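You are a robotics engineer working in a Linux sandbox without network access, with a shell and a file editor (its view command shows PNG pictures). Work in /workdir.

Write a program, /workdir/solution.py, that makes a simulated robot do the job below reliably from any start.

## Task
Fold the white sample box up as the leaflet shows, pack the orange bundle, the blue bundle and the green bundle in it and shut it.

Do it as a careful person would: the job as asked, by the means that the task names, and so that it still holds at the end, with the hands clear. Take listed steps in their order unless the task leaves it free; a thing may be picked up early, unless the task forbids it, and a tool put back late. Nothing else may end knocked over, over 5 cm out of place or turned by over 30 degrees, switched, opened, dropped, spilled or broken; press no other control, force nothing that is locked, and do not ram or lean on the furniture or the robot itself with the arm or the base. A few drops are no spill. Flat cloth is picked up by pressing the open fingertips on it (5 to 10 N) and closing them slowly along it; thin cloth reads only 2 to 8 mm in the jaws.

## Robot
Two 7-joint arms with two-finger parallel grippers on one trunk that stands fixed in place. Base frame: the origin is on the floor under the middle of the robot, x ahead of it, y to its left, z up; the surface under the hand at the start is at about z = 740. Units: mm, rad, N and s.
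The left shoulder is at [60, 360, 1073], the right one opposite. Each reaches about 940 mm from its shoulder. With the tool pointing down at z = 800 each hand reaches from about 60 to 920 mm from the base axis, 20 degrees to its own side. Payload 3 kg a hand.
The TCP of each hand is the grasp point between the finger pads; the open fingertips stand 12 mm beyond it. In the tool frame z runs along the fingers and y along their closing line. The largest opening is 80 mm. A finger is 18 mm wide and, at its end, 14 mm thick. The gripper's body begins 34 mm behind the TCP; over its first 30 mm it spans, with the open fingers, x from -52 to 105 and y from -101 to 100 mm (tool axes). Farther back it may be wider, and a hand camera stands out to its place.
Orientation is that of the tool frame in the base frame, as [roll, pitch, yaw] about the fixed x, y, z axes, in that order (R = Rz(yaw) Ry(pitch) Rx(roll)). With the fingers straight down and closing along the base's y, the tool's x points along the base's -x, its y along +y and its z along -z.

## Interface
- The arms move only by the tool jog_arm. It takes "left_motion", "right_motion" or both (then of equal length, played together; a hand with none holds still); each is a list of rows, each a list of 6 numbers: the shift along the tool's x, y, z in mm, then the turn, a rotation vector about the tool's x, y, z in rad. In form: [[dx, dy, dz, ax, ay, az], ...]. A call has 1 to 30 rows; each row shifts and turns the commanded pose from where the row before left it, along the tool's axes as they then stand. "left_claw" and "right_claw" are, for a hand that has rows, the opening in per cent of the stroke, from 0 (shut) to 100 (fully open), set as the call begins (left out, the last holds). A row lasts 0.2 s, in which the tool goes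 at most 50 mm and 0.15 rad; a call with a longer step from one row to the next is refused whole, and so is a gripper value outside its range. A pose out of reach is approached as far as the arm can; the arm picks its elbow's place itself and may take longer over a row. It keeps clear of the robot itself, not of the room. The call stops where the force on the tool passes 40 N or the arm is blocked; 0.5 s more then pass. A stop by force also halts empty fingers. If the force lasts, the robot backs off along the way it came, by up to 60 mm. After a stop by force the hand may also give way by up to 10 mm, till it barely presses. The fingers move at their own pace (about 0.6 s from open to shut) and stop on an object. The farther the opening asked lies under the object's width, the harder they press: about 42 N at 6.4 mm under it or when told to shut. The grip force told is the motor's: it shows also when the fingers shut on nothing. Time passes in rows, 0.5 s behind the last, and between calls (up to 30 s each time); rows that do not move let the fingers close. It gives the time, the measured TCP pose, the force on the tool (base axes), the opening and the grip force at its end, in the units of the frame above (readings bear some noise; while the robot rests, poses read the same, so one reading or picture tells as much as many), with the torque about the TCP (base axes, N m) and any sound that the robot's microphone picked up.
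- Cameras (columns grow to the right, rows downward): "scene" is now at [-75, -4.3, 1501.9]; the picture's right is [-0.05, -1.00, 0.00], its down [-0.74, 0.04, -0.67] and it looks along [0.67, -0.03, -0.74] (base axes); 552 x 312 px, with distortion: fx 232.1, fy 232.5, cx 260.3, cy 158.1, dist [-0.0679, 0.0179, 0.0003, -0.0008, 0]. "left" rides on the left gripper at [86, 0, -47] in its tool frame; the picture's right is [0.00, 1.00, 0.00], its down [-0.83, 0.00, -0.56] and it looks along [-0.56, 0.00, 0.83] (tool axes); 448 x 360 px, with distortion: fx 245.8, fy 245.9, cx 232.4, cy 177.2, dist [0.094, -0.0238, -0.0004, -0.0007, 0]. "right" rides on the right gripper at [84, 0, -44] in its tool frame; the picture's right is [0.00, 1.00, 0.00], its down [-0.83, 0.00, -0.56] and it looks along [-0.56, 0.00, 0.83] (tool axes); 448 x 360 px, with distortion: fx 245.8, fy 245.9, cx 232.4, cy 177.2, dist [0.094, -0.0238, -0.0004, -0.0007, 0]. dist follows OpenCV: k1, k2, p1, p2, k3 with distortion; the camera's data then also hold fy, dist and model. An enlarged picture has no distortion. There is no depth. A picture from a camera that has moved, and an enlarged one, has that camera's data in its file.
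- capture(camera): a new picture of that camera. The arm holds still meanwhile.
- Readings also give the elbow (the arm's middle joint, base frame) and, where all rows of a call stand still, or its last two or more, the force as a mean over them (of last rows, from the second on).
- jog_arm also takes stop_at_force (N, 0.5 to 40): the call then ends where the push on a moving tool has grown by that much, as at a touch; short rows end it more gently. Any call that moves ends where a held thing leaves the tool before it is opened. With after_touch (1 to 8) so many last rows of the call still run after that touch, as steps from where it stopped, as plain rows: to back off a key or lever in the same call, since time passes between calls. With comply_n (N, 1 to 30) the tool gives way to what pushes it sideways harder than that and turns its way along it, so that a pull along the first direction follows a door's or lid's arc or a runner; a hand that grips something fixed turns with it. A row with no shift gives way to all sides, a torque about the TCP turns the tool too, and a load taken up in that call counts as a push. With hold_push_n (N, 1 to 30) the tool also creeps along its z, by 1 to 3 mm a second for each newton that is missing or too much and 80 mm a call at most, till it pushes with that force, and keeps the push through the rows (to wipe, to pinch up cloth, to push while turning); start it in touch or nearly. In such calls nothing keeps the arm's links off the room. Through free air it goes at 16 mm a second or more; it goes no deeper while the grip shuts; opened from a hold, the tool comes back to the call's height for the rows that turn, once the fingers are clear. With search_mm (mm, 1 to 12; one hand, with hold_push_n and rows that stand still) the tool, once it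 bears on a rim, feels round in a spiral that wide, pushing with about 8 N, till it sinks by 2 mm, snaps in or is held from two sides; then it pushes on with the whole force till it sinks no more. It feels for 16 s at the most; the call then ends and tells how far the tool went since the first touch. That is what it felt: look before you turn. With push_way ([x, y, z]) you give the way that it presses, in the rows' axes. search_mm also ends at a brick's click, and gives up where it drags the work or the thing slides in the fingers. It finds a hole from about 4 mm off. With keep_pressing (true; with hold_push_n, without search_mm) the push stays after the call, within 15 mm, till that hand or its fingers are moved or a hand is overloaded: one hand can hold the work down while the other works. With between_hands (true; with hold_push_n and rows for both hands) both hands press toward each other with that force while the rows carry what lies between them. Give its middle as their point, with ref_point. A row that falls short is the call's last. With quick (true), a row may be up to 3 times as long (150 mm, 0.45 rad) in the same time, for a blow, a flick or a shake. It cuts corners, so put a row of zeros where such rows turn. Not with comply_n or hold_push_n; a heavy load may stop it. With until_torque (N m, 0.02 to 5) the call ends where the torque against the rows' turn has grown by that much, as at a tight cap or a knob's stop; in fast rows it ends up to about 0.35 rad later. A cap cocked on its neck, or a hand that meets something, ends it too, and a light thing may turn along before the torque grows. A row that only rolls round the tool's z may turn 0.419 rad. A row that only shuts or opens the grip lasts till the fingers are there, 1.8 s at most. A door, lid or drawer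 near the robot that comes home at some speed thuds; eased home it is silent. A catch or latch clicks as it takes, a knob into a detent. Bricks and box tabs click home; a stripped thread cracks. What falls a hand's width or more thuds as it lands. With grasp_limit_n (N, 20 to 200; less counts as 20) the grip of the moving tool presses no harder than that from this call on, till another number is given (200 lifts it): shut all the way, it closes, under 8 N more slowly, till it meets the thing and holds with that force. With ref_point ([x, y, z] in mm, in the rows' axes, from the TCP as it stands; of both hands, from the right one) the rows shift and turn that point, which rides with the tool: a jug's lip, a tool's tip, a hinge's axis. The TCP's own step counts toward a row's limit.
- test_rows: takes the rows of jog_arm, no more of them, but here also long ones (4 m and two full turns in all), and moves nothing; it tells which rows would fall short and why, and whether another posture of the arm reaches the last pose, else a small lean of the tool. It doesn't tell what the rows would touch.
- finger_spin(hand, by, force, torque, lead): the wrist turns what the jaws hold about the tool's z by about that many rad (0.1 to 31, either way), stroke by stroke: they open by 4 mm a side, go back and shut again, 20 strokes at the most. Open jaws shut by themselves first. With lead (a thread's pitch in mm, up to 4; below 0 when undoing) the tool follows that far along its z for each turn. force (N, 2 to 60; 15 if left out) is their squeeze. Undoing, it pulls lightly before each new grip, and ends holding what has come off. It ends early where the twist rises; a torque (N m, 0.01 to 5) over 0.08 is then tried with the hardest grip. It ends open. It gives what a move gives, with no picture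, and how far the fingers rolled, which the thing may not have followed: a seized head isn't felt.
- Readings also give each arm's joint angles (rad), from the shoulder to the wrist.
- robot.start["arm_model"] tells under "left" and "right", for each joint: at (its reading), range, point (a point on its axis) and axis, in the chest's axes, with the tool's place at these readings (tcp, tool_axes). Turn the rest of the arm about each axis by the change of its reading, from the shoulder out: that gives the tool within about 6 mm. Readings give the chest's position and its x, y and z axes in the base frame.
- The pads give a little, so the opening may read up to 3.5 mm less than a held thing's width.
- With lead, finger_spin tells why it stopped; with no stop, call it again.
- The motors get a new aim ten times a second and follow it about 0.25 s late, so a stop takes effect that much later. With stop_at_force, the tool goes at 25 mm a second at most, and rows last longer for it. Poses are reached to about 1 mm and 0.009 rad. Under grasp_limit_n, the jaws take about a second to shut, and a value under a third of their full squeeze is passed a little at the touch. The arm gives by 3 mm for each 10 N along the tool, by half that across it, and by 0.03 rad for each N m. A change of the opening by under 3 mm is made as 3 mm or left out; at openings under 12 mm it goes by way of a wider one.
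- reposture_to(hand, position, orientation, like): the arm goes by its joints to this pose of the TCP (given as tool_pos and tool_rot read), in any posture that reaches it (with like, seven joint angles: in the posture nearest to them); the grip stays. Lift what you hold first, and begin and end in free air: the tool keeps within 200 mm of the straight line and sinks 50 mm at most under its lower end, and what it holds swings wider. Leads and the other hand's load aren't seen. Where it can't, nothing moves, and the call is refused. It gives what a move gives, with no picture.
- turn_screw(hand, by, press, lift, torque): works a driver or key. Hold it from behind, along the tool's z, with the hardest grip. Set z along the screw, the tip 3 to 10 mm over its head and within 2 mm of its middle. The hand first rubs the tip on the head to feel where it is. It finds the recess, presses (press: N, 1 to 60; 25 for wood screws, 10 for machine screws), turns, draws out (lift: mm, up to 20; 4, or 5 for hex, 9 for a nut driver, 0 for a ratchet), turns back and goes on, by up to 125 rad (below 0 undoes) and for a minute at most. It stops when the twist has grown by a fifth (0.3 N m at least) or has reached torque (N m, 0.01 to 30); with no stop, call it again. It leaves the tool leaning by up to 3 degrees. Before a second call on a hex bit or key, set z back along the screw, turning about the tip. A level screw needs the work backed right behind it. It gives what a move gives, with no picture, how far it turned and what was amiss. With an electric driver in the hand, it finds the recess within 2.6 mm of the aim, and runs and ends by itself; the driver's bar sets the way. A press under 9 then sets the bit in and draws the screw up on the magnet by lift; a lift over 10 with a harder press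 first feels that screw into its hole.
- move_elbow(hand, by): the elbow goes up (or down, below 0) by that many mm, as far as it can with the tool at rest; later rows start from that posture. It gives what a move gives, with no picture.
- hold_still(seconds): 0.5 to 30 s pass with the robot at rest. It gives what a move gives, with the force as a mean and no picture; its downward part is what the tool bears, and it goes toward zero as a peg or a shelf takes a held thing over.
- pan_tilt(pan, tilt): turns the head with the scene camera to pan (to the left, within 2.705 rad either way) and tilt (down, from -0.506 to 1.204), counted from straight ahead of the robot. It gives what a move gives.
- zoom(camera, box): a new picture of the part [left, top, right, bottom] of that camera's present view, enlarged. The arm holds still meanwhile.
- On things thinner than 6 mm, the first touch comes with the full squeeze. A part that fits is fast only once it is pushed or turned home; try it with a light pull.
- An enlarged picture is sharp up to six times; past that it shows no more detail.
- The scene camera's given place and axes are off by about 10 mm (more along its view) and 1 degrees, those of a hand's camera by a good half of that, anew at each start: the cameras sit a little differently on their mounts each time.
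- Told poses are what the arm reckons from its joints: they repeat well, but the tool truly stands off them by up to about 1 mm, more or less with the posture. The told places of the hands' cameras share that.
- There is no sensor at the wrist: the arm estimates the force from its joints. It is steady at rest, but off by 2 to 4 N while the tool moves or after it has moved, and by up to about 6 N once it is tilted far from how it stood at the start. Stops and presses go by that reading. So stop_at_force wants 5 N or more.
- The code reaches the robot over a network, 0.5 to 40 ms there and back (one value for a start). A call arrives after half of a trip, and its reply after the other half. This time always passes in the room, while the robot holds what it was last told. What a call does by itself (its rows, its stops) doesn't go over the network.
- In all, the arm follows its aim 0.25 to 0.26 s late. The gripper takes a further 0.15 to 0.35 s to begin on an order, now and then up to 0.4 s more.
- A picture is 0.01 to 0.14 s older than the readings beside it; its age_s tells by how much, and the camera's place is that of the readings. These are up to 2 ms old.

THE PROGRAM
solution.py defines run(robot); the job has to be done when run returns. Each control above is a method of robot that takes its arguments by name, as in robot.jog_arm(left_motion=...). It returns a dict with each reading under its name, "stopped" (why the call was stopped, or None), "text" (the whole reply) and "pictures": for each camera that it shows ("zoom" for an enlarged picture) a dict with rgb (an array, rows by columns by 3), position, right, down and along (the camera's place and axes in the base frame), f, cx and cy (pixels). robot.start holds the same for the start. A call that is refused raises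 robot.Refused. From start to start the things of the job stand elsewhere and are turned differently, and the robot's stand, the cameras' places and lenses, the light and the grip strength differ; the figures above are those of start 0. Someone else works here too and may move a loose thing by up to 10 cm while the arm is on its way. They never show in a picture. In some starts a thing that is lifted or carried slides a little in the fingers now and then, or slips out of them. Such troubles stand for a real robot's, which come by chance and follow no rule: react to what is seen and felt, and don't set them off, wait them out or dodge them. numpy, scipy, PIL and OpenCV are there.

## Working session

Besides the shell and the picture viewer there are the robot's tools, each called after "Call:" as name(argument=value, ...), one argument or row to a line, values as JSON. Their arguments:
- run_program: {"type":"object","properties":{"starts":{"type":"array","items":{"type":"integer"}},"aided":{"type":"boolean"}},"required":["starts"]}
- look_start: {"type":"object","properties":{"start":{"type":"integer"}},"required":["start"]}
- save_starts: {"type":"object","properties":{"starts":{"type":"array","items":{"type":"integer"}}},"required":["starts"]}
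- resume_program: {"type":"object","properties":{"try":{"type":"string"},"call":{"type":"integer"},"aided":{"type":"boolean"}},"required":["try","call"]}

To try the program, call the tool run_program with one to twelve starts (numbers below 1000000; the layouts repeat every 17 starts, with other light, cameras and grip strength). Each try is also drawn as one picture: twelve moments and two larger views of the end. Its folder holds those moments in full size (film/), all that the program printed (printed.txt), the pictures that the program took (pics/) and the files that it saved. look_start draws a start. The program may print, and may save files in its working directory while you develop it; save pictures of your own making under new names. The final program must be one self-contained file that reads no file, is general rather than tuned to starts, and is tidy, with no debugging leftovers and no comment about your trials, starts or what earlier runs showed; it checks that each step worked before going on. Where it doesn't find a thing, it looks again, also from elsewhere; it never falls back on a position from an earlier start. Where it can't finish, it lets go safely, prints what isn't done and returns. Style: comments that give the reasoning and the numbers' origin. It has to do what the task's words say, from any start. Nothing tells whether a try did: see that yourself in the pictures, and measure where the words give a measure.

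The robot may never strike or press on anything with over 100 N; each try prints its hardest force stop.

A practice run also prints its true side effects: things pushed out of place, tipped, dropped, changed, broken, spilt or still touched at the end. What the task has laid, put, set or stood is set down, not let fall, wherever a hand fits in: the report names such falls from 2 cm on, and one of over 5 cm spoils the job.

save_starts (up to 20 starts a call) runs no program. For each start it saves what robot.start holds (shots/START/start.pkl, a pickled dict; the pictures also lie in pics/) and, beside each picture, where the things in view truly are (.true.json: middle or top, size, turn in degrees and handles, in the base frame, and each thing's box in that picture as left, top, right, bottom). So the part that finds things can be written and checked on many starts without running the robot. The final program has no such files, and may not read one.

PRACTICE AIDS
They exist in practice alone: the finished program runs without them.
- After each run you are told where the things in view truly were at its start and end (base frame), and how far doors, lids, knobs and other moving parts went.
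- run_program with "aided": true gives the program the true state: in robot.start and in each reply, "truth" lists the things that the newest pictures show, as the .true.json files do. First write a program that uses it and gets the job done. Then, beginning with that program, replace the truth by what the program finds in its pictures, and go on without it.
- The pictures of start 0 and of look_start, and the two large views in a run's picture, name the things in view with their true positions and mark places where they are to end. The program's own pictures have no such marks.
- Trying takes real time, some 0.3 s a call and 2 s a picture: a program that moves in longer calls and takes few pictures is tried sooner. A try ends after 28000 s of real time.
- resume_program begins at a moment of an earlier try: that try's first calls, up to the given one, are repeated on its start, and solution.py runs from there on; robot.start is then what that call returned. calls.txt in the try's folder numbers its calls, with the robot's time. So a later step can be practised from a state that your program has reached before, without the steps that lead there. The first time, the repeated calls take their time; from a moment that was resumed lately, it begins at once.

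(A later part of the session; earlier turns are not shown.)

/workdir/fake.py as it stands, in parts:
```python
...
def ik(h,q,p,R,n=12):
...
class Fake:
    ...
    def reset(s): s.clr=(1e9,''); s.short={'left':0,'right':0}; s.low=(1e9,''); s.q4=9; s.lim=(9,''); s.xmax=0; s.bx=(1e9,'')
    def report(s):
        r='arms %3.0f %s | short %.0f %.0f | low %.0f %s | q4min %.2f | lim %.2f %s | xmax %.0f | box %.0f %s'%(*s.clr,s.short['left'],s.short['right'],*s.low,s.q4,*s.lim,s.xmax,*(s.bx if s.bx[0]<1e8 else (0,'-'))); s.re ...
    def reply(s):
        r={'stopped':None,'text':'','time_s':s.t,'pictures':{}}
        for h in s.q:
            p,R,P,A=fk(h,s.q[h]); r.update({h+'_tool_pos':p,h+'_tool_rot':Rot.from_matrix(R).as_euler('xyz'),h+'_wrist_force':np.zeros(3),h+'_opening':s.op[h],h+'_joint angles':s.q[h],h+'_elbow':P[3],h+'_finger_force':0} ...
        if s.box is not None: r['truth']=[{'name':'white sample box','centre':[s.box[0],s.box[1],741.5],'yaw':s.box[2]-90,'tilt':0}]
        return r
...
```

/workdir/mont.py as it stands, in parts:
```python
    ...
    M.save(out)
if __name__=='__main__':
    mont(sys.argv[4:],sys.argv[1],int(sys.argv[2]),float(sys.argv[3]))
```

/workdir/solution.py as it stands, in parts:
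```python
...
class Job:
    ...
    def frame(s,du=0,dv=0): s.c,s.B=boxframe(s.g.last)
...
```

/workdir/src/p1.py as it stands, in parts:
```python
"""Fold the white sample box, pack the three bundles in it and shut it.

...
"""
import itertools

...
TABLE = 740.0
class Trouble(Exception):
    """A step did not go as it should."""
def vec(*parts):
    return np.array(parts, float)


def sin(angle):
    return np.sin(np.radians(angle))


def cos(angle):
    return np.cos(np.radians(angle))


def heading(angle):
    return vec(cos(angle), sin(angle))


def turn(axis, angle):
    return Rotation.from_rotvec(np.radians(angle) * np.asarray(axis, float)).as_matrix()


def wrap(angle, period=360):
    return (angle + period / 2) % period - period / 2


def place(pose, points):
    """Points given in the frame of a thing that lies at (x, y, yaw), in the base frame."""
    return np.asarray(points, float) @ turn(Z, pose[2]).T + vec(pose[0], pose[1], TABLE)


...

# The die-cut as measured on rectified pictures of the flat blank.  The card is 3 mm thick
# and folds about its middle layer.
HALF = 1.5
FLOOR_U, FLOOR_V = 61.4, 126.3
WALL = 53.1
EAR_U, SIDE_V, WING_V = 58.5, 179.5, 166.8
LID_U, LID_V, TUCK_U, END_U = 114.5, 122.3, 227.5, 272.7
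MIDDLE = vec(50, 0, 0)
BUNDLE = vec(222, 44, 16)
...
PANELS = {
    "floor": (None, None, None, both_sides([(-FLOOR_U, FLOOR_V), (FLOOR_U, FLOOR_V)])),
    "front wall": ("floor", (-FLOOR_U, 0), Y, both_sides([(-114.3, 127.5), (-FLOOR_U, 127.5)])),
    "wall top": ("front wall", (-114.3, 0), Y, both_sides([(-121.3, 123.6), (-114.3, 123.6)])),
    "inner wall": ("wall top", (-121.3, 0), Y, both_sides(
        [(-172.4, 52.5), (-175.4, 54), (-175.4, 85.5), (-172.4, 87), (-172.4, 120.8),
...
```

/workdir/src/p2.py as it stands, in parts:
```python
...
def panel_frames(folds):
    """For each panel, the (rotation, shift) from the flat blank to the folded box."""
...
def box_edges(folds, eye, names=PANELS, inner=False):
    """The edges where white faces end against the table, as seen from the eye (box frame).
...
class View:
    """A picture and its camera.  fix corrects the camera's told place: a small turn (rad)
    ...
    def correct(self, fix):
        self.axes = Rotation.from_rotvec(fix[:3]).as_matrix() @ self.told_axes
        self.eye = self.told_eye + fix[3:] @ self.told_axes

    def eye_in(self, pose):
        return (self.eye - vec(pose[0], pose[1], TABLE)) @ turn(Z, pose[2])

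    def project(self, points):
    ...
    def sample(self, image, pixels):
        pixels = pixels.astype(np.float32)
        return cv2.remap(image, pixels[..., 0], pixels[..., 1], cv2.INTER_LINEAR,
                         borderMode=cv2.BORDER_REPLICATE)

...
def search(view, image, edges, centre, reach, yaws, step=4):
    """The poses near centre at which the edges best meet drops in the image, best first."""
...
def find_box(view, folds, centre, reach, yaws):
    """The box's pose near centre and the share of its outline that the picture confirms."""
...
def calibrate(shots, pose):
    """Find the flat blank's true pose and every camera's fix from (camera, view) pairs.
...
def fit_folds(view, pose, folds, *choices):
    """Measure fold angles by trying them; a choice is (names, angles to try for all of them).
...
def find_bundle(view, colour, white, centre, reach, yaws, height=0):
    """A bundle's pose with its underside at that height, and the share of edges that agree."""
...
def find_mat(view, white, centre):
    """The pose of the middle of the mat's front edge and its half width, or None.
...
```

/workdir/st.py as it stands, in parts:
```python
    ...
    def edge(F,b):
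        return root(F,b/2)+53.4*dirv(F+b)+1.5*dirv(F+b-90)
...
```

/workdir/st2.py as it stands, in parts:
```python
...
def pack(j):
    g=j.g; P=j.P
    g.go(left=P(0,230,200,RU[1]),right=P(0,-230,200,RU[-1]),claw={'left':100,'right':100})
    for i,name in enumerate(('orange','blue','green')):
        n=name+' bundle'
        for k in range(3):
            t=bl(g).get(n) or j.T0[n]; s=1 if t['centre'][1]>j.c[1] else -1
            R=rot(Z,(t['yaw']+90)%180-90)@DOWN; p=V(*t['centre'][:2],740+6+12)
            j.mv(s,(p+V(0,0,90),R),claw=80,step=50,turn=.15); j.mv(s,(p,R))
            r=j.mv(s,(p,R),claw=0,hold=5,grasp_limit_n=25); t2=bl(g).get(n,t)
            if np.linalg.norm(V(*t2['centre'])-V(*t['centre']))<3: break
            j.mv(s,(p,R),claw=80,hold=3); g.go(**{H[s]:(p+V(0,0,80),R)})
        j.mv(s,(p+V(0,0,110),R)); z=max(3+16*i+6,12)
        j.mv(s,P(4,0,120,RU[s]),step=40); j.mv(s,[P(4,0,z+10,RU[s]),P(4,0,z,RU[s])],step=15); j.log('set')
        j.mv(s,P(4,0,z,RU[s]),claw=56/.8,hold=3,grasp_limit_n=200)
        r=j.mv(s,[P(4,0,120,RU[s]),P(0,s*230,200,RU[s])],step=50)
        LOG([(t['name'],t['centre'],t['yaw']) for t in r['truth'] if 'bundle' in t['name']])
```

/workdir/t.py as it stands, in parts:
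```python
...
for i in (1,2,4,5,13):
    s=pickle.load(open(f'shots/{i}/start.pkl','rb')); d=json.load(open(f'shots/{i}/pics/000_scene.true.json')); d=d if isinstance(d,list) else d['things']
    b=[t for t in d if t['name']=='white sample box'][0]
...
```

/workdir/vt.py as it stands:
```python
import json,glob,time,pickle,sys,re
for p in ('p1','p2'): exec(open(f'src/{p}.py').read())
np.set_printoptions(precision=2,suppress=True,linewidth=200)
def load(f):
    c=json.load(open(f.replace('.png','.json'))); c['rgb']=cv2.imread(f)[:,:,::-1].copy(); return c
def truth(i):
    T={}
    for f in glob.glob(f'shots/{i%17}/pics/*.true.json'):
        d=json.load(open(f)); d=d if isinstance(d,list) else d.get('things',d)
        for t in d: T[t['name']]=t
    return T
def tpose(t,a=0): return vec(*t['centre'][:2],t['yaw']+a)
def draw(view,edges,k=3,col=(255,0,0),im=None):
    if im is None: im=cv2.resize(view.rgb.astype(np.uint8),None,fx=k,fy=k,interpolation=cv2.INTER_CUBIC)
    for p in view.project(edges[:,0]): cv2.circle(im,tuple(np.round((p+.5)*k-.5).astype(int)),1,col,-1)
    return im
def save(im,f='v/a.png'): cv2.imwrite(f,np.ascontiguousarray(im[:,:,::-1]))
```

```bash
cd /workdir; cat > src/p3.py <<'E'


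# ---------------------------------------------------------------- the arms

NAME = {1: "left", -1: "right"}
# Fingers straight down and closing along y, with the hand's camera toward the robot.
DOWN = np.diag([-1.0, 1, -1])
# The fingertips stand this far beyond the TCP; a finger is this thick at its end.
TIP, FINGER = 12, 13.5
# Where a hand waits: out of the scene camera's sight of the mat.  The joints (the same for
# both, as the arms are mirrored) put the elbow outward, since the forearms meet otherwise.
HOME, HOME_JOINTS = vec(500, 420, 1000), [-1.88, 0.88, 1.85, 2.44, -0.91, 1.22, -1.04]
# With the tool upright a hand gets 797 mm from the axis of its shoulder.
SHOULDER, REACH = vec(60, 360), 780


def across(hand, lean=0, tilt=0):
    """Tool axes with the jaws closing along x and the camera on the hand's own side.

    lean tips the hand back toward the robot, tilt out to its own side.
    """
    return turn(Y, -lean) @ turn(X, -hand * tilt) @ turn(Z, -90 * hand) @ DOWN


def on_finger(hand, ahead, up=0):
    """For a hand held across, the point ahead of the jaws' middle and up from the tips."""
    return vec(0, hand * ahead, TIP - up)


def shifted(pose, by):
    return pose[0] + by, pose[1]


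def reaches(hand, points):
    return np.linalg.norm(points[..., :2] - SHOULDER * [1, hand], axis=-1) < REACH


class Arms:
    """Moves the tools through poses, each a (position, axes) of the TCP in the base frame."""

    def __init__(self, robot):
        self.robot, self.reply, self.heard = robot, robot.start, ""
        self.aim = {hand: self.pose(hand) for hand in NAME}

    def call(self, control, **arguments):
        try:
            reply = getattr(self.robot, control)(**arguments)
        except self.robot.Refused as refusal:
            raise Trouble(f"{control} was refused: {refusal}") from refusal
        if "left_tool_pos" in reply:
            self.reply = reply
        self.heard += reply.get("heard") or ""
        return reply

    def reading(self, hand, what):
        return np.array(self.reply[f"{NAME[hand]}_{what}"], float)

    def pose(self, hand):
        return self.reading(hand, "tool_pos"), Rotation.from_euler("xyz", self.reading(hand, "tool_rot")).as_matrix()

    def lag(self, hand):
        """How far the tool is from its aim; the arm gives, so this also tells of a contact."""
        return self.pose(hand)[0] - self.aim[hand][0]

    def wait(self, seconds):
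        self.call("hold_still", seconds=seconds)

    def move(self, paths, jaws=None, step=30, swing=8, still=0, carrying=False, **options):
        """Take each hand through its list of poses, by at most step mm and swing degrees a row.

        jaws gives openings in mm, still adds rows at rest.  Tells whether a touch that was
        asked for ended the move; any other stop or a pose not reached is trouble.
        """
        rows = self.rows(paths, step, swing, still)
        claws = {f"{NAME[hand]}_claw": opening / 0.8 for hand, opening in (jaws or {}).items()}
        while rows:
            motions = {f"{NAME[hand]}_motion": [] for hand in paths}
            for row in rows[:30]:
                for hand, (position, axes) in row.items():
                    last_position, last_axes = self.aim[hand]
                    spin = Rotation.from_matrix(last_axes.T @ axes).as_rotvec()
                    motions[f"{NAME[hand]}_motion"].append(np.r_[(position - last_position) @ last_axes, spin].tolist())
                    self.aim[hand] = position, axes
            reply = self.call("jog_arm", **motions, **claws, **options)
            stop = reply["stopped"] or "".join(f"{key}: {reply[key]}" for key in reply if "out of reach" in key)
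            if not stop:
                rows, claws = rows[30:], {}
                continue
            self.aim.update({hand: self.pose(hand) for hand in paths})
            if "held thing" in stop and not carrying:
                # Card that only lay between the jaws has come clear of them; go on.
                rest = rows[min(int(re.search(r"row (\d+)", stop)[1]), len(rows) - 1):]
                rows, claws = self.rows({hand: [row[hand] for row in rest] for hand in paths}, step, swing, 0), {}
            elif "stop_at_force" in options and "grown" in stop:
                return True
            else:
                raise Trouble(stop)
        return False

    def rows(self, paths, step, swing, still):
        """The poses between, one {hand: pose} a row; the hands pass their poses together."""
        rows, here = [], {hand: self.aim[hand] for hand in paths}
        for index in range(max(map(len, paths.values()))):
            goal = {hand: path[min(index, len(path) - 1)] for hand, path in paths.items()}
            shift = {hand: goal[hand][0] - here[hand][0] for hand in paths}
            spin = {hand: Rotation.from_matrix(here[hand][1].T @ goal[hand][1]).as_rotvec() for hand in paths}
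            count = int(max(max(np.linalg.norm(shift[hand]) / step, np.degrees(np.linalg.norm(spin[hand])) / swing)
                            for hand in paths) - 1e-6) + 1
            rows += [{hand: (here[hand][0] + share * shift[hand],
                             here[hand][1] @ Rotation.from_rotvec(share * spin[hand]).as_matrix()) for hand in paths}
                     for share in np.arange(1, count + 1) / count]
            here = goal
        return rows + [here] * still

    def fly(self, paths, jaws=None, **options):
        """A quick move through free air, put right if the robot's aim has drifted from ours."""
        self.move(paths, jaws, step=48, **options)
        adrift = [hand for hand in paths if np.linalg.norm(self.lag(hand)) > 2]
        if adrift:
            self.aim.update({hand: self.pose(hand) for hand in adrift})
            self.move({hand: paths[hand][-1:] for hand in adrift}, **options)

    def grip(self, hand, opening, **options):
        """Work the jaws on the spot and give the opening that they come to."""
        self.move({hand: [self.aim[hand]]}, {hand: opening}, still=4, **options)
        return float(self.reading(hand, "opening"))

    def back_off(self, hand, by):
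        """Leave a contact.  A press or a hold moves the robot's aim, so ours is taken anew."""
        self.aim[hand] = self.pose(hand)
        self.move({hand: [shifted(self.aim[hand], by)]}, still=1)
        self.aim[hand] = self.pose(hand)

    def let_go(self):
        """From any state, free the fingers and draw them out the way they point."""
        for hand in NAME:
            self.aim[hand] = self.pose(hand)
            if self.aim[hand][0][2] < TABLE + 230:
                with contextlib.suppress(Trouble):
                    self.grip(hand, min(80, self.reading(hand, "opening") + 16), grasp_limit_n=200)
                    self.back_off(hand, -70 * self.aim[hand][1][:, 2])
                    self.back_off(hand, 60 * Z)

    def home(self):
        goals = {hand: (HOME * [1, hand, 1], across(hand)) for hand in NAME}
        with contextlib.suppress(Trouble):
            self.fly({hand: [goal] for hand, goal in goals.items()})
        for hand, (position, axes) in goals.items():
            if np.abs(self.reading(hand, "joint angles") - HOME_JOINTS).max() > 0.2:
                self.call("reposture_to", hand=NAME[hand], position=position.tolist(), like=HOME_JOINTS,
                          orientation=Rotation.from_matrix(axes).as_euler("xyz").tolist())
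                self.aim[hand] = self.pose(hand)


# ---------------------------------------------------------------- room on the table

# A patch is (u from, u to, v from, v to).  A claim is a pose with patches in its frame.
BUNDLE_POINTS = np.array([(u, v, 0) for u in np.linspace(-111, 111, 19) for v in (-22, 0, 22)])
BUNDLE_PATCH, GRIP_PATCH = (-111, 111, -22, 22), (-12, 12, -42, 42)


def footprint(folds):
    """The patches that the box's panels cover."""
    patches = []
    for name, (rotation, shift) in panel_frames(folds).items():
        u, v, _ = (np.array([(*corner, 0) for corner in PANELS[name][3]]) @ rotation.T + shift).T
        patches.append((u.min(), u.max(), v.min(), v.max()))
    return patches


def finger_patch(side, u, edge):
    """What the shut fingers take up when they come down beside a flap's edge."""
    return (u - 11, u + 11, *sorted((side * edge, side * (edge + 6 + 2 * FINGER))))


def gap(points, claims):
    """The least distance from each set of points (the last axis but one) to the claims."""
    least = np.inf
    for pose, patches in claims:
        local = (points[..., :2] - pose[:2]) @ turn(Z, pose[2])[:2, :2]
        for u0, u1, v0, v1 in patches:
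            beyond = np.maximum(np.maximum(vec(u0, v0) - local, local - vec(u1, v1)), 0)
            least = np.minimum(least, np.hypot(beyond[..., 0], beyond[..., 1]).min(-1))
    return least


def slide_path(start, goal):
    """Box poses from start to goal.  It turns about its middle, where it needs least room,
    and is in place after the first 45 degrees of a long turn."""
    angle = wrap(goal[2] - start[2])
    first, last = place(start, MIDDLE), place(goal, MIDDLE)
    poses = []
    for share in np.linspace(0, 1, 5 + int(abs(angle) / 8)):
        yaw = start[2] + share * angle
        middle = first + (last - first) * min(1, share * max(1, abs(angle) / 45))
        poses.append(vec(*(middle - turn(Z, yaw) @ MIDDLE)[:2], yaw))
    return poses
E
cat > src/p4.py <<'E'


# ---------------------------------------------------------------- the job

COLOURS = ("orange", "blue", "green")
# The middle of a wing's straight edge.
WING_U = 187
# A crease keeps 0.59 of the angle that it was held at for 8 s, and stays wherever it is
# left up to 8 degrees short of that.
HOLD_SECONDS = 8


class Eyes:
    """Knows where the box, the mat and the bundles are."""

    def __init__(self, robot):
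        self.arms = Arms(robot)
        self.fix = dict.fromkeys(("scene", "left", "right"), np.zeros(6))
        self.scene = self.box = self.mat = self.mat_half = self.white = None
        self.folds, self.bundles, self.packed = {}, {}, []

    def picture(self, camera):
        return View(self.arms.call("capture", camera=camera)["pictures"][camera], self.fix[camera])

    def zoom(self, pose, u0, u1, half_width, heights=(0,)):
        """An enlarged scene picture of a block that is given in the frame of pose."""
        pixels = self.scene.project(place(pose, list(itertools.product((u0, u1), (-half_width, half_width), heights))))
        size = vec(*self.scene.white.shape[::-1])
        middle = (pixels.min(0) + pixels.max(0)) / 2
        half = np.clip(np.ptp(pixels, axis=0) / 2, size / 12, size / 2)
        middle = np.clip(middle, half, size - half)
        reply = self.arms.call("zoom", camera="scene", box=np.r_[middle - half, middle + half].round().astype(int).tolist())
        return View(reply["pictures"]["zoom"], self.fix["scene"])

    def zoom_on_box(self):
        u, _, v, _ = zip(*footprint(self.folds))
        return self.zoom(self.box, min(u) - 20, END_U + 20, 200, (0, 60))

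    def hand_picture(self, hand, over, axes):
        self.arms.fly({hand: [(over, axes)]}, {hand: 80}, still=2)
        return self.picture(NAME[hand])

    def wide_views(self):
        """Ever other looks at the whole mat: from the head, then from each hand."""
        self.arms.home()
        yield self.zoom(self.mat, -150, MAT_DEPTH + 20, self.mat_half + 70)
        for hand in NAME:
            view = self.hand_picture(hand, place(self.mat, (120, hand * 150, 330)), DOWN)
            self.arms.home()
            yield view

    def survey(self):
        """Find the flat blank, set the cameras right on it, then find the mat and the bundles."""
        for pan in (None, None, 0.0, 0.35, -0.35):
            self.arms.home()
            if pan is not None:
                self.arms.call("pan_tilt", pan=pan, tilt=0.83)
            self.scene = self.picture("scene")
            self.box, share = find_box(self.scene, {}, vec(620, 0), 400, np.arange(0.0, 360, 3))
            if share > 0.35 and self.calibrated() and self.found_mat():
                return self.look_at_bundles()
        raise Trouble("the flat box is not to be seen on its mat")

    def calibrated(self):
        shots = []
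        middle = place(self.box, MIDDLE)
        for hand in NAME:
            # Two places far apart for each of two turns of the hand: the shifts show how
            # the camera is turned, the turns show how it is shifted.
            for ahead, aside, height, axes in ((140, 130, 250, across(hand)), (-170, 130, 230, across(hand)),
                                               (-130, 190, 300, DOWN), (-130, -130, 230, DOWN)):
                over = middle + vec(ahead, hand * aside, height)
                over[:2] = min(over[0], 730), hand * max(hand * over[1], -120)
                shots.append((NAME[hand], self.hand_picture(hand, over, axes)))
            self.arms.home()
        shots.append(("scene", self.zoom_on_box()))
        pose, fix, share = calibrate(shots, self.box)
        if share > 0.6:
            self.box, self.fix = pose, fix
            self.scene.correct(fix["scene"])
        return share > 0.6

    def found_mat(self):
        view = self.zoom((*place(self.box, MIDDLE)[:2], 0), -330, 400, 480)
        card = place(self.box, [[(u, v, 2 * HALF) for u in range(-100, 201, 20) for v in range(-100, 101, 20)]])
        self.white = np.median(view.sample(view.rgb, view.project(card))[0], 0)
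        self.mat, self.mat_half = find_mat(view, self.white, place(self.box, MIDDLE)) or (None, None)
        return self.mat is not None

    def look_at_box(self, *choices):
        """With the hands away, find the box again and measure the folds in choices (see
        fit_folds).  Tells whether they were seen clearly."""
        views = self.wide_views()
        for _ in range(4):
            view = self.zoom_on_box()
            self.box, share = fit_pose(view, box_edges(self.folds, view.eye_in(self.box)), self.box)
            if share < 0.6:
                self.box, share = max((self.box, share), self.search_box(view), key=lambda found: found[1])
            if share > 0.4:
                break
            with contextlib.suppress(StopIteration):
                self.box, _ = find_box(next(views), self.folds, place(self.mat, (150, 0, 0)), 300, np.arange(0.0, 360, 3))
        else:
            raise Trouble("the box is not to be seen")
        if not choices:
            return True
        folds, clearness = fit_folds(view, self.box, self.folds, *choices)
        if clearness > 0.3:
            self.folds = folds
            self.box, _ = fit_pose(view, box_edges(folds, view.eye_in(self.box)), self.box, (2, 2))
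        return clearness > 0.3

    def search_box(self, view):
        return find_box(view, self.folds, self.box, 120, self.box[2] + np.arange(-30, 31, 3))

    def confirm_box(self):
        """With the hands over it and hiding much of it, make sure nobody has moved the box."""
        view = self.zoom_on_box()
        _, share = fit_pose(view, box_edges(self.folds, view.eye_in(self.box)), self.box, (2, 2))
        pose, better = self.search_box(view)
        if better > share + 0.1 and np.abs(pose - self.box).max() > 3:
            self.box = pose
            raise Trouble("the box has been moved")

    def bundle_near(self, colour, pose, height=0, reach=20, swing=8):
        """A close look at a bundle that should be at pose; None if it isn't."""
        view = self.zoom(pose, -125 - reach, 125 + reach, 30 + reach, (height + BUNDLE[2],))
        found, share = find_bundle(view, colour, self.white, pose, reach, pose[2] + np.arange(-swing, swing + 1, 2), height)
        return found if share > 0.5 else None

    def look_at_bundles(self):
        """Find the bundles that are still to be packed."""
        missing = [colour for colour in COLOURS if colour not in self.packed]
        for view in self.wide_views():
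            for colour in list(missing):
                pose, share = find_bundle(view, colour, self.white, place(self.mat, (200, 0, 0)), 420, np.arange(0.0, 360, 4))
                if share > 0.45:
                    close = self.bundle_near(colour, pose)
                    self.bundles[colour] = pose if close is None else close
                    missing.remove(colour)
            if not missing:
                return
        raise Trouble(f"the {missing[0]} bundle is not to be seen")


class Job(Eyes):
    def at(self, u, v, z, axes, point=TIP * Z, box=None):
        """The pose that puts a point of the tool at a place; place and axes in the box frame."""
        box = self.box if box is None else box
        axes = turn(Z, box[2]) @ axes
        return place(box, (u, v, z)) - axes @ point, axes

    def go(self, hand, *poses, jaws=None, **options):
        return self.arms.move({hand: list(poses)}, None if jaws is None else {hand: jaws}, **options)

    def attempt(self, action, done, what):
        """Do a step until a look shows that it has worked, three times at the most."""
        for _ in range(3):
            try:
                action()
            except Trouble as trouble:
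                print(f"While trying to {what}: {trouble}")
                self.arms.let_go()
            self.arms.home()
            if done():
                return
        raise Trouble(f"could not {what}")

    @property
    def facing(self):
        """+1 while the lid lies away from the robot, -1 while it lies toward it."""
        return 1 if cos(self.box[2]) > 0 else -1

    @property
    def near_hand(self):
        return 1 if place(self.box, MIDDLE)[1] > 0 else -1

    def hold_down(self, hand, u, v, axes, force, z=2 * HALF):
        """Pin the card with the fingertips, for as long as this hand is left alone."""
        self.go(hand, *(self.at(u, v, z + above, axes) for above in (15, 5, 1, -3)))
        # Begun in the air, the press would overshoot; 3 mm too deep is some 10 N.
        self.go(hand, self.arms.aim[hand], still=3, hold_push_n=force, keep_pressing=True,
                push_way=(-Z @ self.arms.aim[hand][1]).tolist())
        if abs(self.arms.lag(hand)[2] - 3) > 4:
            raise Trouble("the holding fingers did not come down on the card")

    # ------------------------------------------------------------ making room

    def clear(self, claims):
        """Move every bundle that lies in the way of the claims to a free place on the mat."""
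        for _ in range(6):
            self.look_at_bundles()
            in_the_way = [colour for colour, pose in self.bundles.items() if gap(place(pose, BUNDLE_POINTS), claims) < 2]
            if not in_the_way:
                return
            try:
                self.put_aside(in_the_way[0], claims)
            except Trouble as trouble:
                print(f"While making room: {trouble}")
                self.arms.let_go()
        raise Trouble("could not get the bundles out of the way")

    def put_aside(self, colour, claims):
        pose = self.bundles[colour]
        hand = 1 if pose[1] > place(self.box, MIDDLE)[1] else -1
        others = [other for name, other in self.bundles.items() if name != colour]
        yaw = pose[2] + wrap(self.mat[2] - pose[2], 180)
        spots = place(self.mat, [(a, b, 0) for a in np.arange(90, MAT_DEPTH - 115, 8)
                                 for b in np.arange(10 - self.mat_half, self.mat_half - 9, 6)])
        body = spots[:, None] + BUNDLE_POINTS @ turn(Z, yaw).T
        fingers = spots[:, None] + np.array([(u, v, 0) for u in (-12, 12) for v in (-42, 42)]) @ turn(Z, yaw).T
        free = reaches(hand, spots) & (gap(body, claims + [(self.box, footprint(self.folds))]) > 6)
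        free &= gap(body, [(other, [BUNDLE_PATCH, GRIP_PATCH]) for other in others]) > 3
        free &= gap(fingers, [(other, [BUNDLE_PATCH]) for other in others]) > 3
        if not free.any():
            raise Trouble(f"there is no free place for the {colour} bundle")
        spot = min(spots[free], key=lambda spot: np.linalg.norm(spot[:2] - pose[:2]))
        self.pick(hand, colour)
        axes = turn(Z, yaw - pose[2]) @ self.arms.aim[hand][1]
        # A short way needs no more height than it takes to pass over another bundle.
        height = 24 if np.linalg.norm(spot[:2] - pose[:2]) < 200 else CARRY
        grasp = (spot + (GRIP_Z + TIP) * Z, axes)
        self.go(hand, shifted(self.arms.aim[hand], height * Z), shifted(grasp, height * Z), shifted(grasp, 8 * Z), carrying=True)
        self.set_down(hand, grasp)

    def pick(self, hand, colour, height=0):
        """Shut the jaws on the middle of a bundle."""
        pose = self.bundles[colour]
        axes = turn(Z, wrap(pose[2] + 45 * hand, 180) - 45 * hand) @ DOWN
        grasp = (place(pose, (0, 0, height + GRIP_Z + TIP)), axes)
        # Opened no wider than needed, as neighbours may lie within 17 mm.
        self.arms.fly({hand: [shifted(grasp, 90 * Z), shifted(grasp, 24 * Z)]}, {hand: BUNDLE[1] + 7})
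        if self.go(hand, grasp, stop_at_force=9):
            raise Trouble(f"the fingers met something on the way down to the {colour} bundle")
        if abs(self.arms.grip(hand, 0, grasp_limit_n=25) - BUNDLE[1]) > 4:
            raise Trouble(f"the {colour} bundle is not between the jaws")

    def set_down(self, hand, grasp):
        self.go(hand, grasp, stop_at_force=9, carrying=True)
        self.arms.grip(hand, BUNDLE[1] + 9, grasp_limit_n=200)
        self.arms.back_off(hand, 100 * Z)

    # ------------------------------------------------------------ sliding the box

    def working_pose(self, patches):
        """Where to put the box: square to the table, with the front flaps over its edge so
        that a finger gets under them, and with the bundles off the patches if that can be."""
        # At x = 526 the arms reach the tuck.  The front crease has to stay on the table.
        ahead = np.clip(526 - self.mat[0], 82 - MAT_MARGIN, 125 - MAT_MARGIN)
        points = np.array([place(pose, BUNDLE_POINTS) for pose in self.bundles.values()])
        options = []
        for aside in np.arange(200 - self.mat_half, self.mat_half - 199, 5):
            goal = vec(*place(self.mat, (ahead, aside, 0))[:2], self.mat[2])
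            claims = [(pose, footprint(self.folds)) for pose in slide_path(self.box, goal)] + [(goal, patches)]
            gaps = gap(points, claims)
            merit = np.minimum(gaps, 15).sum() - 100 * np.sum(gaps < 2) - 0.02 * abs(goal[1])
            options.append((merit, goal, claims))
        return max(options, key=lambda option: option[0])[1:]

    def slide(self, side, goal):
        """Pinch a raised side, which also stands it upright, and take the box to goal."""
        angle = wrap(goal[2] - self.box[2])
        # For a long turn the near hand has to reach both sides, and its wrist turns further
        # one way than the other.
        hand = side if abs(angle) < 45 else self.near_hand
        axes = DOWN if hand * angle > -60 else turn(Z, 180) @ DOWN
        top = side * (FLOOR_V + WALL * cos(self.folds["side", side]) / 2)
        self.arms.fly({hand: [self.at(0, top, 110, axes), self.at(0, top, 70, axes)]}, {hand: 36})
        self.confirm_box()
        self.go(hand, self.at(0, top, 25, axes), self.at(0, side * FLOOR_V, 25, axes))
        self.arms.grip(hand, PINCH)
        self.go(hand, *(self.at(0, side * FLOOR_V, 25, axes, box=pose) for pose in slide_path(self.box, goal)), step=15)
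        self.box, self.folds["side", side] = goal, 90
        self.arms.grip(hand, 24)
        self.arms.back_off(hand, 85 * Z)

    def arrange(self, side, patches):
        self.look_at_bundles()
        goal, claims = self.working_pose(patches)
        self.clear(claims)
        self.attempt(lambda: self.slide(side, goal),
                     lambda: self.look_at_box() and np.abs(wrap(self.box - goal) / [8, 8, 4]).max() < 1,
                     "slide the box into place")

    # ------------------------------------------------------------ folding

    def lift_flap(self, side, u, crease, edge, holder, top):
        """Fold a side or a wing over to the angle top, from where it lies flat on the table.

        Nothing gets under the flap, so the back of the shut fingers leans on its cut edge
        and takes it up by friction, then pushes it on by its face.
        """
        hand, flip = side * self.facing, turn(Z, 90 - 90 * self.facing)
        holder_axes, length = flip @ across(-hand), edge - crease

        def finger(out, z):
            return self.at(u, side * (crease + out), z, flip @ DOWN, vec(0, -hand * FINGER, TIP))

        def on_face(angle, radius=length - 12):
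            return finger(*(radius * heading(angle) + HALF * heading(angle - 90) + (0, HALF)))

        self.arms.fly({-hand: [self.at(*holder, z, holder_axes) for z in (90, 25)],
                       hand: [finger(length + 6, z) for z in (90, 25)]}, {-hand: 70, hand: 0})
        self.hold_down(-hand, *holder, holder_axes, 30)
        self.confirm_box()
        if self.go(hand, finger(length + 6, 1.5), stop_at_force=9):
            raise Trouble("the fingers met something beside the flap")
        # 5 mm too far gives about 8 N on the edge, three times what the crease asks.
        self.go(hand, finger(length + 6, -0.3), finger(length - 5, -0.3), step=4)
        self.go(hand, *(finger((length - 5) * cos(angle), (length - 3) * sin(angle))
                        for angle in (2, 5, 9, 14, 20, 27, 34, 41, 48, 56)))
        arc = [on_face(angle) for angle in np.linspace(90, top, 7)]
        self.go(hand, *arc, step=10)
        self.arms.wait(HOLD_SECONDS)
        self.go(hand, *arc[::-1], finger(22, length - 8), finger(22, 90), step=12)
        self.arms.back_off(-hand, 85 * Z)

    def fold_side(self, side):
        name, ears = ("side", side), [("ear", side, end) for end in (1, -1)]

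        def action():
            self.clear([(self.box, [finger_patch(side, 0, SIDE_V)])])
            self.look_at_box()
            self.lift_flap(side, 0, FLOOR_V, SIDE_V, (0, -side * 80), 159)

        def done():
            # On the way over, the ears meet the card and stay bent outward.
            self.folds.update({name: 90, **dict.fromkeys(ears, -30)})
            if self.look_at_box(([name], np.arange(86, 97, 2)), (ears, np.arange(-46, -13, 4))):
                return True
            self.folds.update(dict.fromkeys(ears, 0))
            self.look_at_box(([name], np.arange(0, 90, 2)))
            return False

        self.attempt(action, done, "fold a side up")

    def fold_sides(self):
        points = np.concatenate([place(pose, BUNDLE_POINTS) for pose in self.bundles.values()])
        first = max(NAME, key=lambda side: gap(points, [(self.box, [finger_patch(side, 0, SIDE_V)])]))
        self.fold_side(first)
        self.arrange(first, [finger_patch(-first, 0, SIDE_V)])
        self.fold_side(-first)

    def turn_ears(self, side, ends):
        """Fold ears in with the jaws as a loose fork.

        The fork twists an ear about its crease; a plain push would tip the side over instead.
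        """
        up, inside = vec(0, side * cos(89), sin(89)), vec(0, -side * sin(89), cos(89))

        def fork(end, angle, above=0):
            way = end * cos(angle) * X + sin(angle) * inside
            point = vec(end * EAR_U, side * FLOOR_V, HALF) + (28 + above) * up + 44 * way
            return self.at(*point, np.column_stack([-way, np.cross(up, way), -up]))

        holder = (178, -side * 60)
        self.arms.fly({-side: [self.at(*holder, 90, across(-side))], side: [self.at(0, side * 150, 110, across(side))]},
                      {-side: 56, side: 40})
        self.hold_down(-side, *holder, across(-side), 20)
        self.confirm_box()
        for end in ends:
            # The wrist turns no further out than this; the open fork still takes the ear in.
            start = max(self.folds["ear", side, end], -25)
            self.go(side, fork(end, start, 55), fork(end, start), jaws=40)
            self.arms.grip(side, 6)
            self.go(side, *(fork(end, angle) for angle in (*np.arange(start + 7.5, 152, 7.5), 152)))
            self.arms.wait(5)
            self.go(side, *(fork(end, angle) for angle in np.linspace(152, 85, 10)[1:]))
            self.arms.grip(side, 24)
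            self.go(side, fork(end, 85, 55))
            self.folds["ear", side, end] = 85
        self.arms.back_off(-side, 90 * Z)

    def fold_ears(self):
        def ends_out(side):
            return [end for end in (-1, 1) if self.folds["ear", side, end] < 76]

        def done(side):
            ears = [("ear", side, end) for end in (-1, 1)]
            self.look_at_box(([("side", side)], np.arange(78, 95, 2)), (ears, np.arange(77, 94, 4)))
            seen = [self.look_at_box(([ear], np.arange(-50, 120, 2))) for ear in ears]
            return all(seen) and not ends_out(side)

        for side in NAME:
            self.attempt(lambda: self.turn_ears(side, ends_out(side)), lambda: done(side), "fold the ears in")
        # The sides have sagged outward by now, which lifts the ears into the inner wall's way.
        self.attempt(lambda: self.slide(1, self.box), self.look_at_box, "stand a side upright")
        self.arrange(-1, [finger_patch(side, WING_U, WING_V) for side in NAME])

    def roll_front(self):
        """Raise the front wall, roll the inner wall over the ears and press its tabs home."""
        hand, opening = self.near_hand, 40

        def back(u, z, up=0):
            return self.at(u, 70 * hand, z, across(hand, 45), on_finger(hand, opening / 2 + FINGER, up))

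        def under(angle, bend):
            """The far finger's back under the flap's end, with its upper creases bent by bend."""
            way = heading(180 - angle - bend)
            end = (vec(-FLOOR_U, HALF) + 52.9 * heading(180 - angle) + 7 * heading(180 - angle - bend / 2)
                   + 53.4 * way + HALF * heading(270 - angle - bend))
            return back(*end, 12) if angle + bend < 45 else back(*(end - 12 * way))

        def pad(u, z, lean, opening, up=0):
            """The near finger's pad on the outside of the front wall."""
            return self.at(u, 70 * hand, z + up, across(hand, lean), on_finger(hand, -opening / 2, up))

        def rolled(z, lean, opening):
            return pad(-63.2, z, lean, opening, 15.5)

        # First break the lowest crease alone: it bears the most while the flap is long.
        before = shifted(under(-4, 0), -45 * turn(Z, self.box[2])[:, 0])
        self.arms.fly({-hand: [self.at(66, -25 * hand, z, across(-hand)) for z in (90, 25)],
                       hand: [shifted(before, 110 * Z), shifted(before, 60 * Z)]}, {-hand: 80, hand: opening})
        self.hold_down(-hand, 66, -25 * hand, across(-hand), 25)
        self.confirm_box()
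        self.go(hand, before)
        self.go(hand, *(under(*state) for state in ((-4, 0), (3, 3), (10, 7), (20, 9), (32, 9), (45, 9), (60, 9), (75, 9))), step=8)
        self.go(hand, under(60, 6), under(45, 3), under(28, 0), step=12)
        # The holder makes way; the far finger then curls the flap over and down inside while
        # the near one comes to rest against the wall.
        self.arms.back_off(-hand, 25 * Z)
        self.hold_down(-hand, 115, -25 * hand, across(-hand), 25)
        self.go(hand, *(back(u, z) for u, z in ((-138, 64), (-108, 89), (-70, 97), (-52, 96), (-39, 91), (-25, 78))), step=8)
        for z, lean in ((38, 35), (32, 30), (26, 30), (20, 30)):
            self.go(hand, pad(-65, z, lean, opening), step=8)
        self.go(hand, pad(-63.4, 18, 15, 34), jaws=34, step=3, swing=3.5)
        self.go(hand, pad(-63.4, 17, 0, 30), jaws=30, step=3, swing=3.5)
        self.go(hand, rolled(18, -12, 30), step=3, swing=3.5)
        self.go(hand, rolled(17, -12, 24), jaws=0, step=3, still=3)
        # Rolling the pinch one way lifts the tabs over the floor, the other way drags them
        # down into their slots.
        self.arms.heard = ""
        for lean in (-8, -4, 0, -8, -16, -24):
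            self.go(hand, rolled(16, lean, float(self.arms.reading(hand, "opening"))), step=1, swing=2, still=1)
        self.arms.grip(hand, 36)
        self.arms.aim[hand] = self.arms.pose(hand)
        self.go(hand, rolled(20, 0, 30), rolled(100, 0, 30))
        self.arms.back_off(-hand, 90 * Z)

    def fold_front(self):
        def done():
            self.folds.update({"front wall": 90, "wall top": 85, "inner wall": 95})
            self.folds.update({("ear", side, -1): 90 for side in NAME})
            self.look_at_box()
            return self.arms.heard.count("click") >= 2

        self.attempt(self.roll_front, done, "lock the front wall")

    def fold_wing(self, side):
        name = ("wing", side)

        def action():
            self.clear([(self.box, [finger_patch(side, WING_U, WING_V)])])
            self.look_at_box()
            self.lift_flap(side, WING_U, LID_V, WING_V, (170, -side * 70), 165)

        def done():
            # A wing has to lean in a little to pass inside the side when the lid comes down.
            self.folds[name] = 95
            return self.look_at_box(([name], np.arange(0, 112, 1.5))) and self.folds[name] > 91

        self.attempt(action, done, "fold a wing of the lid")

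    def lift_tuck(self):
        """Fold the tuck like a wing, but only so far that it springs back to about 47 degrees:
        that spring against the inner wall is all that keeps the lid shut."""
        hand, length = self.near_hand, END_U - TUCK_U

        def finger(out, z):
            # Tilted outward the hand reaches further; its lower corner is then the tip.
            return self.at(TUCK_U + out, 60 * hand, z, across(hand, 0, 15), on_finger(hand, -FINGER) + 6 * X)

        def on_face(angle):
            return finger(*(35 * heading(angle) + HALF * heading(angle - 90) + (0, HALF)))

        holder = (157, -35 * hand)
        self.arms.fly({-hand: [self.at(*holder, z, across(-hand)) for z in (100, 25)],
                       hand: [finger(length + 6, z) for z in (80, 25)]}, {-hand: 80, hand: 0})
        self.hold_down(-hand, *holder, across(-hand), 30)
        self.confirm_box()
        if self.go(hand, finger(length + 6, 1.5), stop_at_force=9):
            raise Trouble("the fingers met something behind the tuck")
        # This crease is twice as long as a side's and needs 13 N on the edge.
        self.go(hand, finger(length + 6, -0.3), finger(length - 8.5, -0.3), step=3, still=2)
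        self.go(hand, *(finger(length * cos(angle) - 8.5 * (1 - angle / 80), (length - 3) * sin(angle))
                        for angle in (2, 5, 9, 14, 20, 27, 34, 41, 48, 56)), step=3)
        self.go(hand, finger(14, 35), on_face(85), on_face(96), step=10)
        self.arms.wait(1)
        self.go(hand, on_face(80), finger(45, 25), finger(45, 80), step=10)
        self.arms.back_off(-hand, 85 * Z)

    def fold_lid_flaps(self):
        for side in NAME:
            self.fold_wing(side)

        def action():
            self.clear([(self.box, [(TUCK_U, END_U + 40, -100, 100)])])
            self.look_at_box()
            self.lift_tuck()

        def done():
            self.folds["tuck"] = 47
            return self.look_at_box((["tuck"], np.arange(0, 80, 2))) and self.folds["tuck"] > 30

        self.attempt(action, done, "fold the tuck")

    # ------------------------------------------------------------ packing

    def pack_one(self, colour, level):
        self.look_at_bundles()
        self.look_at_box()
        pose = self.bundles[colour]
        hand = 1 if pose[1] > self.box[1] else -1
        self.pick(hand, colour)
        over = self.at(STACK_U, 0, CARRY + GRIP_Z, across(hand))
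        yaw = pose[2] + Rotation.from_matrix(over[1] @ self.arms.aim[hand][1].T).as_euler("xyz", degrees=True)[2]
        self.go(hand, shifted(self.arms.aim[hand], CARRY * Z), over, step=40, carrying=True)
        # The bundle may have been shifted before the jaws shut, or have slid in them since.
        held = self.bundle_near(colour, vec(*over[0][:2], yaw), CARRY, 100, 4)
        if held is None:
            raise Trouble(f"the {colour} bundle is not to be seen in the hand")
        off = (vec(*held[:2], 0) - over[0]) @ turn(Z, self.box[2])[:, 1]
        # The hand's body, 46 mm above the tips, has to stay clear of the front wall.
        grasp = self.at(STACK_U, -off, max(level + GRIP_Z, 12), across(hand))
        self.go(hand, self.at(STACK_U, -off, CARRY + GRIP_Z, across(hand)), carrying=True)
        self.set_down(hand, grasp)
        self.bundles[colour] = vec(*place(self.box, (STACK_U, 0, 0))[:2], yaw)

    def pack(self):
        for index, colour in enumerate(COLOURS):
            level = 2 * HALF + index * BUNDLE[2]

            def done():
                self.look_at_box()
                pose = self.bundle_near(colour, self.bundles[colour], level)
                if pose is None:
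                    return False
                u, v, _ = (vec(*pose[:2], 0) - vec(*self.box[:2], 0)) @ turn(Z, self.box[2])
                return abs(u - STACK_U) < 10 and abs(v) < 4 and abs(wrap(pose[2] - self.box[2] + 90, 180)) < 4

            self.attempt(lambda: self.pack_one(colour, level), done, f"pack the {colour} bundle")
            self.packed.append(colour)
            del self.bundles[colour]

    # ------------------------------------------------------------ shutting

    def close_lid(self):
        hand = self.near_hand
        other = -hand

        def on_tuck(wall, lid, tuck, radius, out=0):
            angle = wall + lid + tuck
            return (vec(FLOOR_U, HALF) + WALL * heading(wall) + (TUCK_U - LID_U) * heading(wall + lid)
                    + radius * heading(angle) + out * heading(angle - 90))

        def pinch(wall, lid, tuck, radius=17):
            u, z = on_tuck(wall, lid, tuck, radius)
            return self.at(u, hand * 88, z, across(hand, wall + lid + tuck - 90))

        def straddle(lid, aside=20, back=0, opening=62):
            behind = vec(64, 41)
            way = heading(lid + 90)
            start = vec(FLOOR_U, HALF + WALL) + HALF * heading(lid) - behind
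            span = start + (np.sqrt((start @ way) ** 2 - start @ start + opening ** 2) - start @ way) * way
            u, z = behind + span / 2 + back * heading(78)
            return self.at(u, other * aside, z, across(other, -np.degrees(np.arctan2(span[1], -span[0])), 15))

        def finger(u, z):
            return self.at(u, hand * 25, z, across(hand, 10, 15))

        def push(lid, tuck, out=0):
            u, z = on_tuck(90, lid, tuck, 29, HALF + out)
            return self.at(u, hand * 25, z, across(hand, 10, 15), on_finger(hand, 12.5, 1))

        leaning = turn(Y, -25) @ DOWN
        self.arms.fly({other: [self.at(-59, other * 88, z, leaning) for z in (120, 80)],
                       hand: [pinch(0, 0, 90, radius) for radius in (90, 60)]}, {other: 32, hand: 80})
        self.hold_down(other, -59, other * 88, leaning, 20, 58.5)
        self.confirm_box()
        self.go(hand, pinch(0, 0, 90))
        self.arms.grip(hand, 0)
        self.go(hand, *(pinch(*state) for state in (
            (3, 3, 85), (7, 7, 78), (12, 10, 72), (18, 12, 66), (26, 12, 60), (34, 12, 55), (42, 12, 50), (50, 12, 48),
            (58, 12, 46), (66, 12, 45), (74, 12, 44), (81, 13, 43), (87, 15, 42), (87, 22, 40))), step=12)
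        self.arms.back_off(other, 30 * Z)
        self.arms.fly({other: [self.at(-80, other * 200, 130, leaning), self.at(40, other * 270, 200, across(other))]}, {other: 62})
        self.go(hand, *(pinch(87, lid, 35) for lid in (30, 38, 46, 55)), step=8)
        self.arms.fly({other: [straddle(55, 200, 60), straddle(55, back=50), straddle(55, back=15)]})
        self.go(other, straddle(55), step=5)
        self.arms.grip(hand, 36)
        self.arms.back_off(hand, -70 * self.arms.aim[hand][1][:, 2])
        self.arms.fly({hand: [self.at(-130, hand * 60, 160, across(hand, 40)), push(55, 30, 25), push(55, 30, 8)]}, {hand: 0})
        for tuck in (45, 60, 75, 90, 103):
            self.go(hand, push(55, tuck - 7), push(55, tuck), step=5)
        for lid, tuck in ((60, 104), (64, 104), (67, 103), (70, 100)):
            self.arms.move({hand: [push(lid, tuck)], other: [straddle(lid)]}, step=5)
        self.go(other, straddle(76), step=3, swing=3)
        self.go(hand, finger(-85, 80), finger(-85, 115), step=10)
        self.go(other, straddle(84), step=3, swing=3)
        self.arms.wait(3)
        self.arms.fly({other: [straddle(84, back=60), self.at(40, other * 270, 200, across(other))]})
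        self.go(hand, finger(-30, 105), finger(-30, 85), step=15)
        self.go(hand, finger(-30, 72), finger(-30, 62), step=3)
        self.arms.wait(HOLD_SECONDS)
        self.go(hand, finger(-30, 70), step=5)
        self.arms.back_off(hand, 60 * Z)

    def shut(self):
        self.attempt(self.close_lid, lambda: True, "shut the lid")


# Fingertips this high above a bundle's underside pass over the flat card beside it.
GRIP_Z = 5
# A carried bundle's underside: 15 mm above the walls.
CARRY = 72
# The stack's place: the middle between the inner wall with the tuck and the back ears.
STACK_U = 3
# An opening that holds the card with half of the full squeeze.
PINCH = 1.5


def run(robot):
    job = Job(robot)
    steps = [("find the box and the bundles", job.survey), ("fold the sides up", job.fold_sides),
             ("fold the ears in", job.fold_ears), ("fold and lock the front wall", job.fold_front),
             ("fold the lid's wings and tuck", job.fold_lid_flaps), ("pack the bundles", job.pack),
             ("shut the lid", job.shut)]
    for index, (_, step) in enumerate(steps):
        try:
            step()
        except Trouble as trouble:
            job.arms.let_go()
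            with contextlib.suppress(Trouble):
                job.arms.home()
            print(f"Stopped: {trouble}. Not done: {'; '.join(what for what, _ in steps[index:])}.")
            return
    print("The box is folded, packed and shut.")
E
sed -i 's/^import itertools$/import contextlib\nimport itertools\nimport re/' src/p1.py
cat > src/dev.py <<'E'


# ---- development trace (not part of the final program)
import sys, pickle, traceback
np.set_printoptions(precision=1,suppress=True,linewidth=200)
_lf=open('log.txt','w')
def LOG(*a): print(*a,file=_lf,flush=True)
def print(*a,_p=print,**k):
    _p(*a,**k)
    if 'file' not in k: LOG('PRINT',*a)
_SH={'right front ear':'RF','right back ear':'RB','left front ear':'LF','left back ear':'LB','right side':'RS','left side':'LS','front wall':'FW','wall top':'WT','inner wall':'IW','back wall':'BW','lid':'LID','lid flap':'TK','right lid wing':'RW','left lid wing':'LW'}
_T={}; _N=[0]; _J=[None]; _BASE=0
def _where():
    st=[f for f in traceback.extract_stack()[:-2] if f.name not in('go','fly','move','call','grip','back_off','wait','attempt','run','<lambda>','action','done','_w','_call','<listcomp>','<module>') and 'solution' in f.filename]
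    return '%s:%d'%(st[-1].name,st[-1].lineno) if st else '?'
def _call(self,control,_o=Arms.call,**kw):
    r=_o(self,control,**kw); _N[0]+=1; ch=[]
    for t in r.get('truth') or []:
        n=t['name']
        if n=='white sample box': k,v='box',(*map(int,t['centre'][:2]),int(t['yaw']+90),t['tilt'])
        elif n[17:] in _SH and 'now' in t: k,v=_SH[n[17:]],round(t['now'],1)
        elif n.endswith('bundle') and 'goal' not in n: k,v=n[:2],(*map(int,t['centre']),int(t['yaw']),t['tilt'])
        else: continue
        if k not in _T or (abs(_T[k]-v)>.45 if not isinstance(v,tuple) else _T[k]!=v): _T[k]=v; ch.append('%s=%s'%(k,str(v).replace(' ','')))
    if control in('capture','zoom') and not ch: return r
    s=''
    for h in NAME:
        if NAME[h]+'_motion' in kw: s+=' %s F%s d%s o%.1f'%(NAME[h][0],self.reading(h,'wrist_force').round().astype(int),self.lag(h),self.reading(h,'opening'))
    LOG('#%d t%.0f %s%s'%(_N[0],self.reply['time_s'],_where(),s if control=='jog_arm' else ' '+control),*ch,*(['STOP',r['stopped'][:140]] if r.get('stopped') else []),*(['HEARD',r['heard']] if r.get('heard') else []),*['SHORT '+k[:5]+r[k] for k in r if 'out of reach' in k])
    return r
Arms.call=_call
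def _trace(name,fmt):
    o=globals()[name]
    def _w(*a,**k):
        r=o(*a,**k); LOG('  SEE',_where(),name,fmt(r,a)); return r
    globals()[name]=_w
_trace('find_box',lambda r,a:'%s %.2f'%r)
_trace('calibrate',lambda r,a:'%s %.2f'%(r[0],r[2]))
_trace('find_mat',lambda r,a:r)
_trace('find_bundle',lambda r,a:'%s %s %.2f'%(a[1],*r))
_trace('fit_folds',lambda r,a:'%s %.2f'%([(g[0],float(r[0][g[0]])) for g,_ in a[3:]],r[1]))
def _fp(*a,_o=fit_pose,**k):
    r=_o(*a,**k)
    if sys._getframe(1).f_code.co_name in('look_at_box','confirm_box'): LOG('  SEE',_where(),'box %s %.2f'%r,'true',_T.get('box'))
    return r
fit_pose=_fp
def _mark(name):
    o=getattr(Job,name)
    def _w(self,*a,**k):
        LOG('STAGE',name,'call',_N[0],'STATE',repr({k:(v.round(2).tolist() if isinstance(v,np.ndarray) else {q:np.round(w,5).tolist() for q,w in v.items()} if isinstance(v,dict) else float(v) if isinstance(v,np.floating) else v) for k,v in vars(self).items() if k not in('arms','scene')}))
        return o(self,*a,**k)
    setattr(Job,name,_w)
for _n in('fold_sides','fold_ears','fold_front','fold_lid_flaps','pack','shut'): _mark(_n)
def resume(robot,state,call):
    j=Job(robot); _N[0]=call
    for k,v in state.items(): setattr(j,k,np.array(v) if k in('box','mat','white') else {q:np.array(w) if k!='folds' else w for q,w in v.items()} if isinstance(v,dict) else v)
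    j.scene=j.picture('scene'); return j
E
cat > mk.sh <<'E'
cd /workdir; cat src/p[1-4].py src/dev.py $1 > solution.py; python3 -m pyflakes solution.py 2>/dev/null | head; python3 -c "import ast;ast.parse(open('solution.py').read())"
E
cat > off.py <<'E'
"""offline kinematic run of the whole job with vision replaced by truth"""
import sys
exec(open('vt.py').read())
for p in('p3','p4'): exec(open(f'src/{p}.py').read())
import fake,traceback
class F(fake.Fake):
    def reposture_to(s,hand,position,orientation,like):
        R=Rotation.from_euler('xyz',orientation).as_matrix(); s.q[hand],e=fake.ik(hand,np.array(like),np.array(position),R,40); s.cmd[hand]=(np.array(position),R); return s.reply()
    def jog_arm(s,**k):
        for h in('left','right'):
            for r in k.get(h+'_motion',[]): assert np.linalg.norm(r[:3])<=50 and np.linalg.norm(r[3:])<=.15,r
        r=super().jog_arm(**k)
        for h in('left','right'):
            if k.get('grasp_limit_n')==25 and h+'_motion' in k: r[h+'_opening']=44
        r['heard']='click, click'; return r
class O(Job):
    def picture(s,c): return None
    def zoom_on_box(s): return None
    def look_at_box(s,*c): return True
    def confirm_box(s): pass
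    def look_at_bundles(s): s.arms.home()
    def bundle_near(s,c,p,*a): return p
    def hold_down(s,hand,u,v,axes,force,z=3): s.go(hand,*(s.at(u,v,z+a,axes) for a in(15,0)))
    def put_aside(s,c,claims):
        s.moved=None; Job.put_aside(s,c,claims); print('   aside',c,s.bundles[c],'->',s.moved); s.bundles[c]=s.moved
    def set_down(s,hand,g): s.moved=vec(*g[0][:2],0); Job.set_down(s,hand,g)
def sim(i,box=None,verbose=True):
    st=pickle.load(open(f'shots/{i}/start.pkl','rb')); T=truth(i); f=F(st); j=O(f)
    j.box=tpose(T['white sample box'],90) if box is None else box; j.bundles={c:tpose(T[c+' bundle']) for c in COLOURS}
    m={0:(473,-22),1:(424,-72),2:(424,-72),3:(473,-72),4:(424,-22),5:(473,-122),6:(424,-22),7:(424,-72),8:(424,-22),9:(473,28),10:(473,78),11:(424,-72),12:(473,78),13:(473,78),14:(424,-72),15:(424,-72),16:(473,28)}[i]
    j.mat=vec(*m,0); j.mat_half=314
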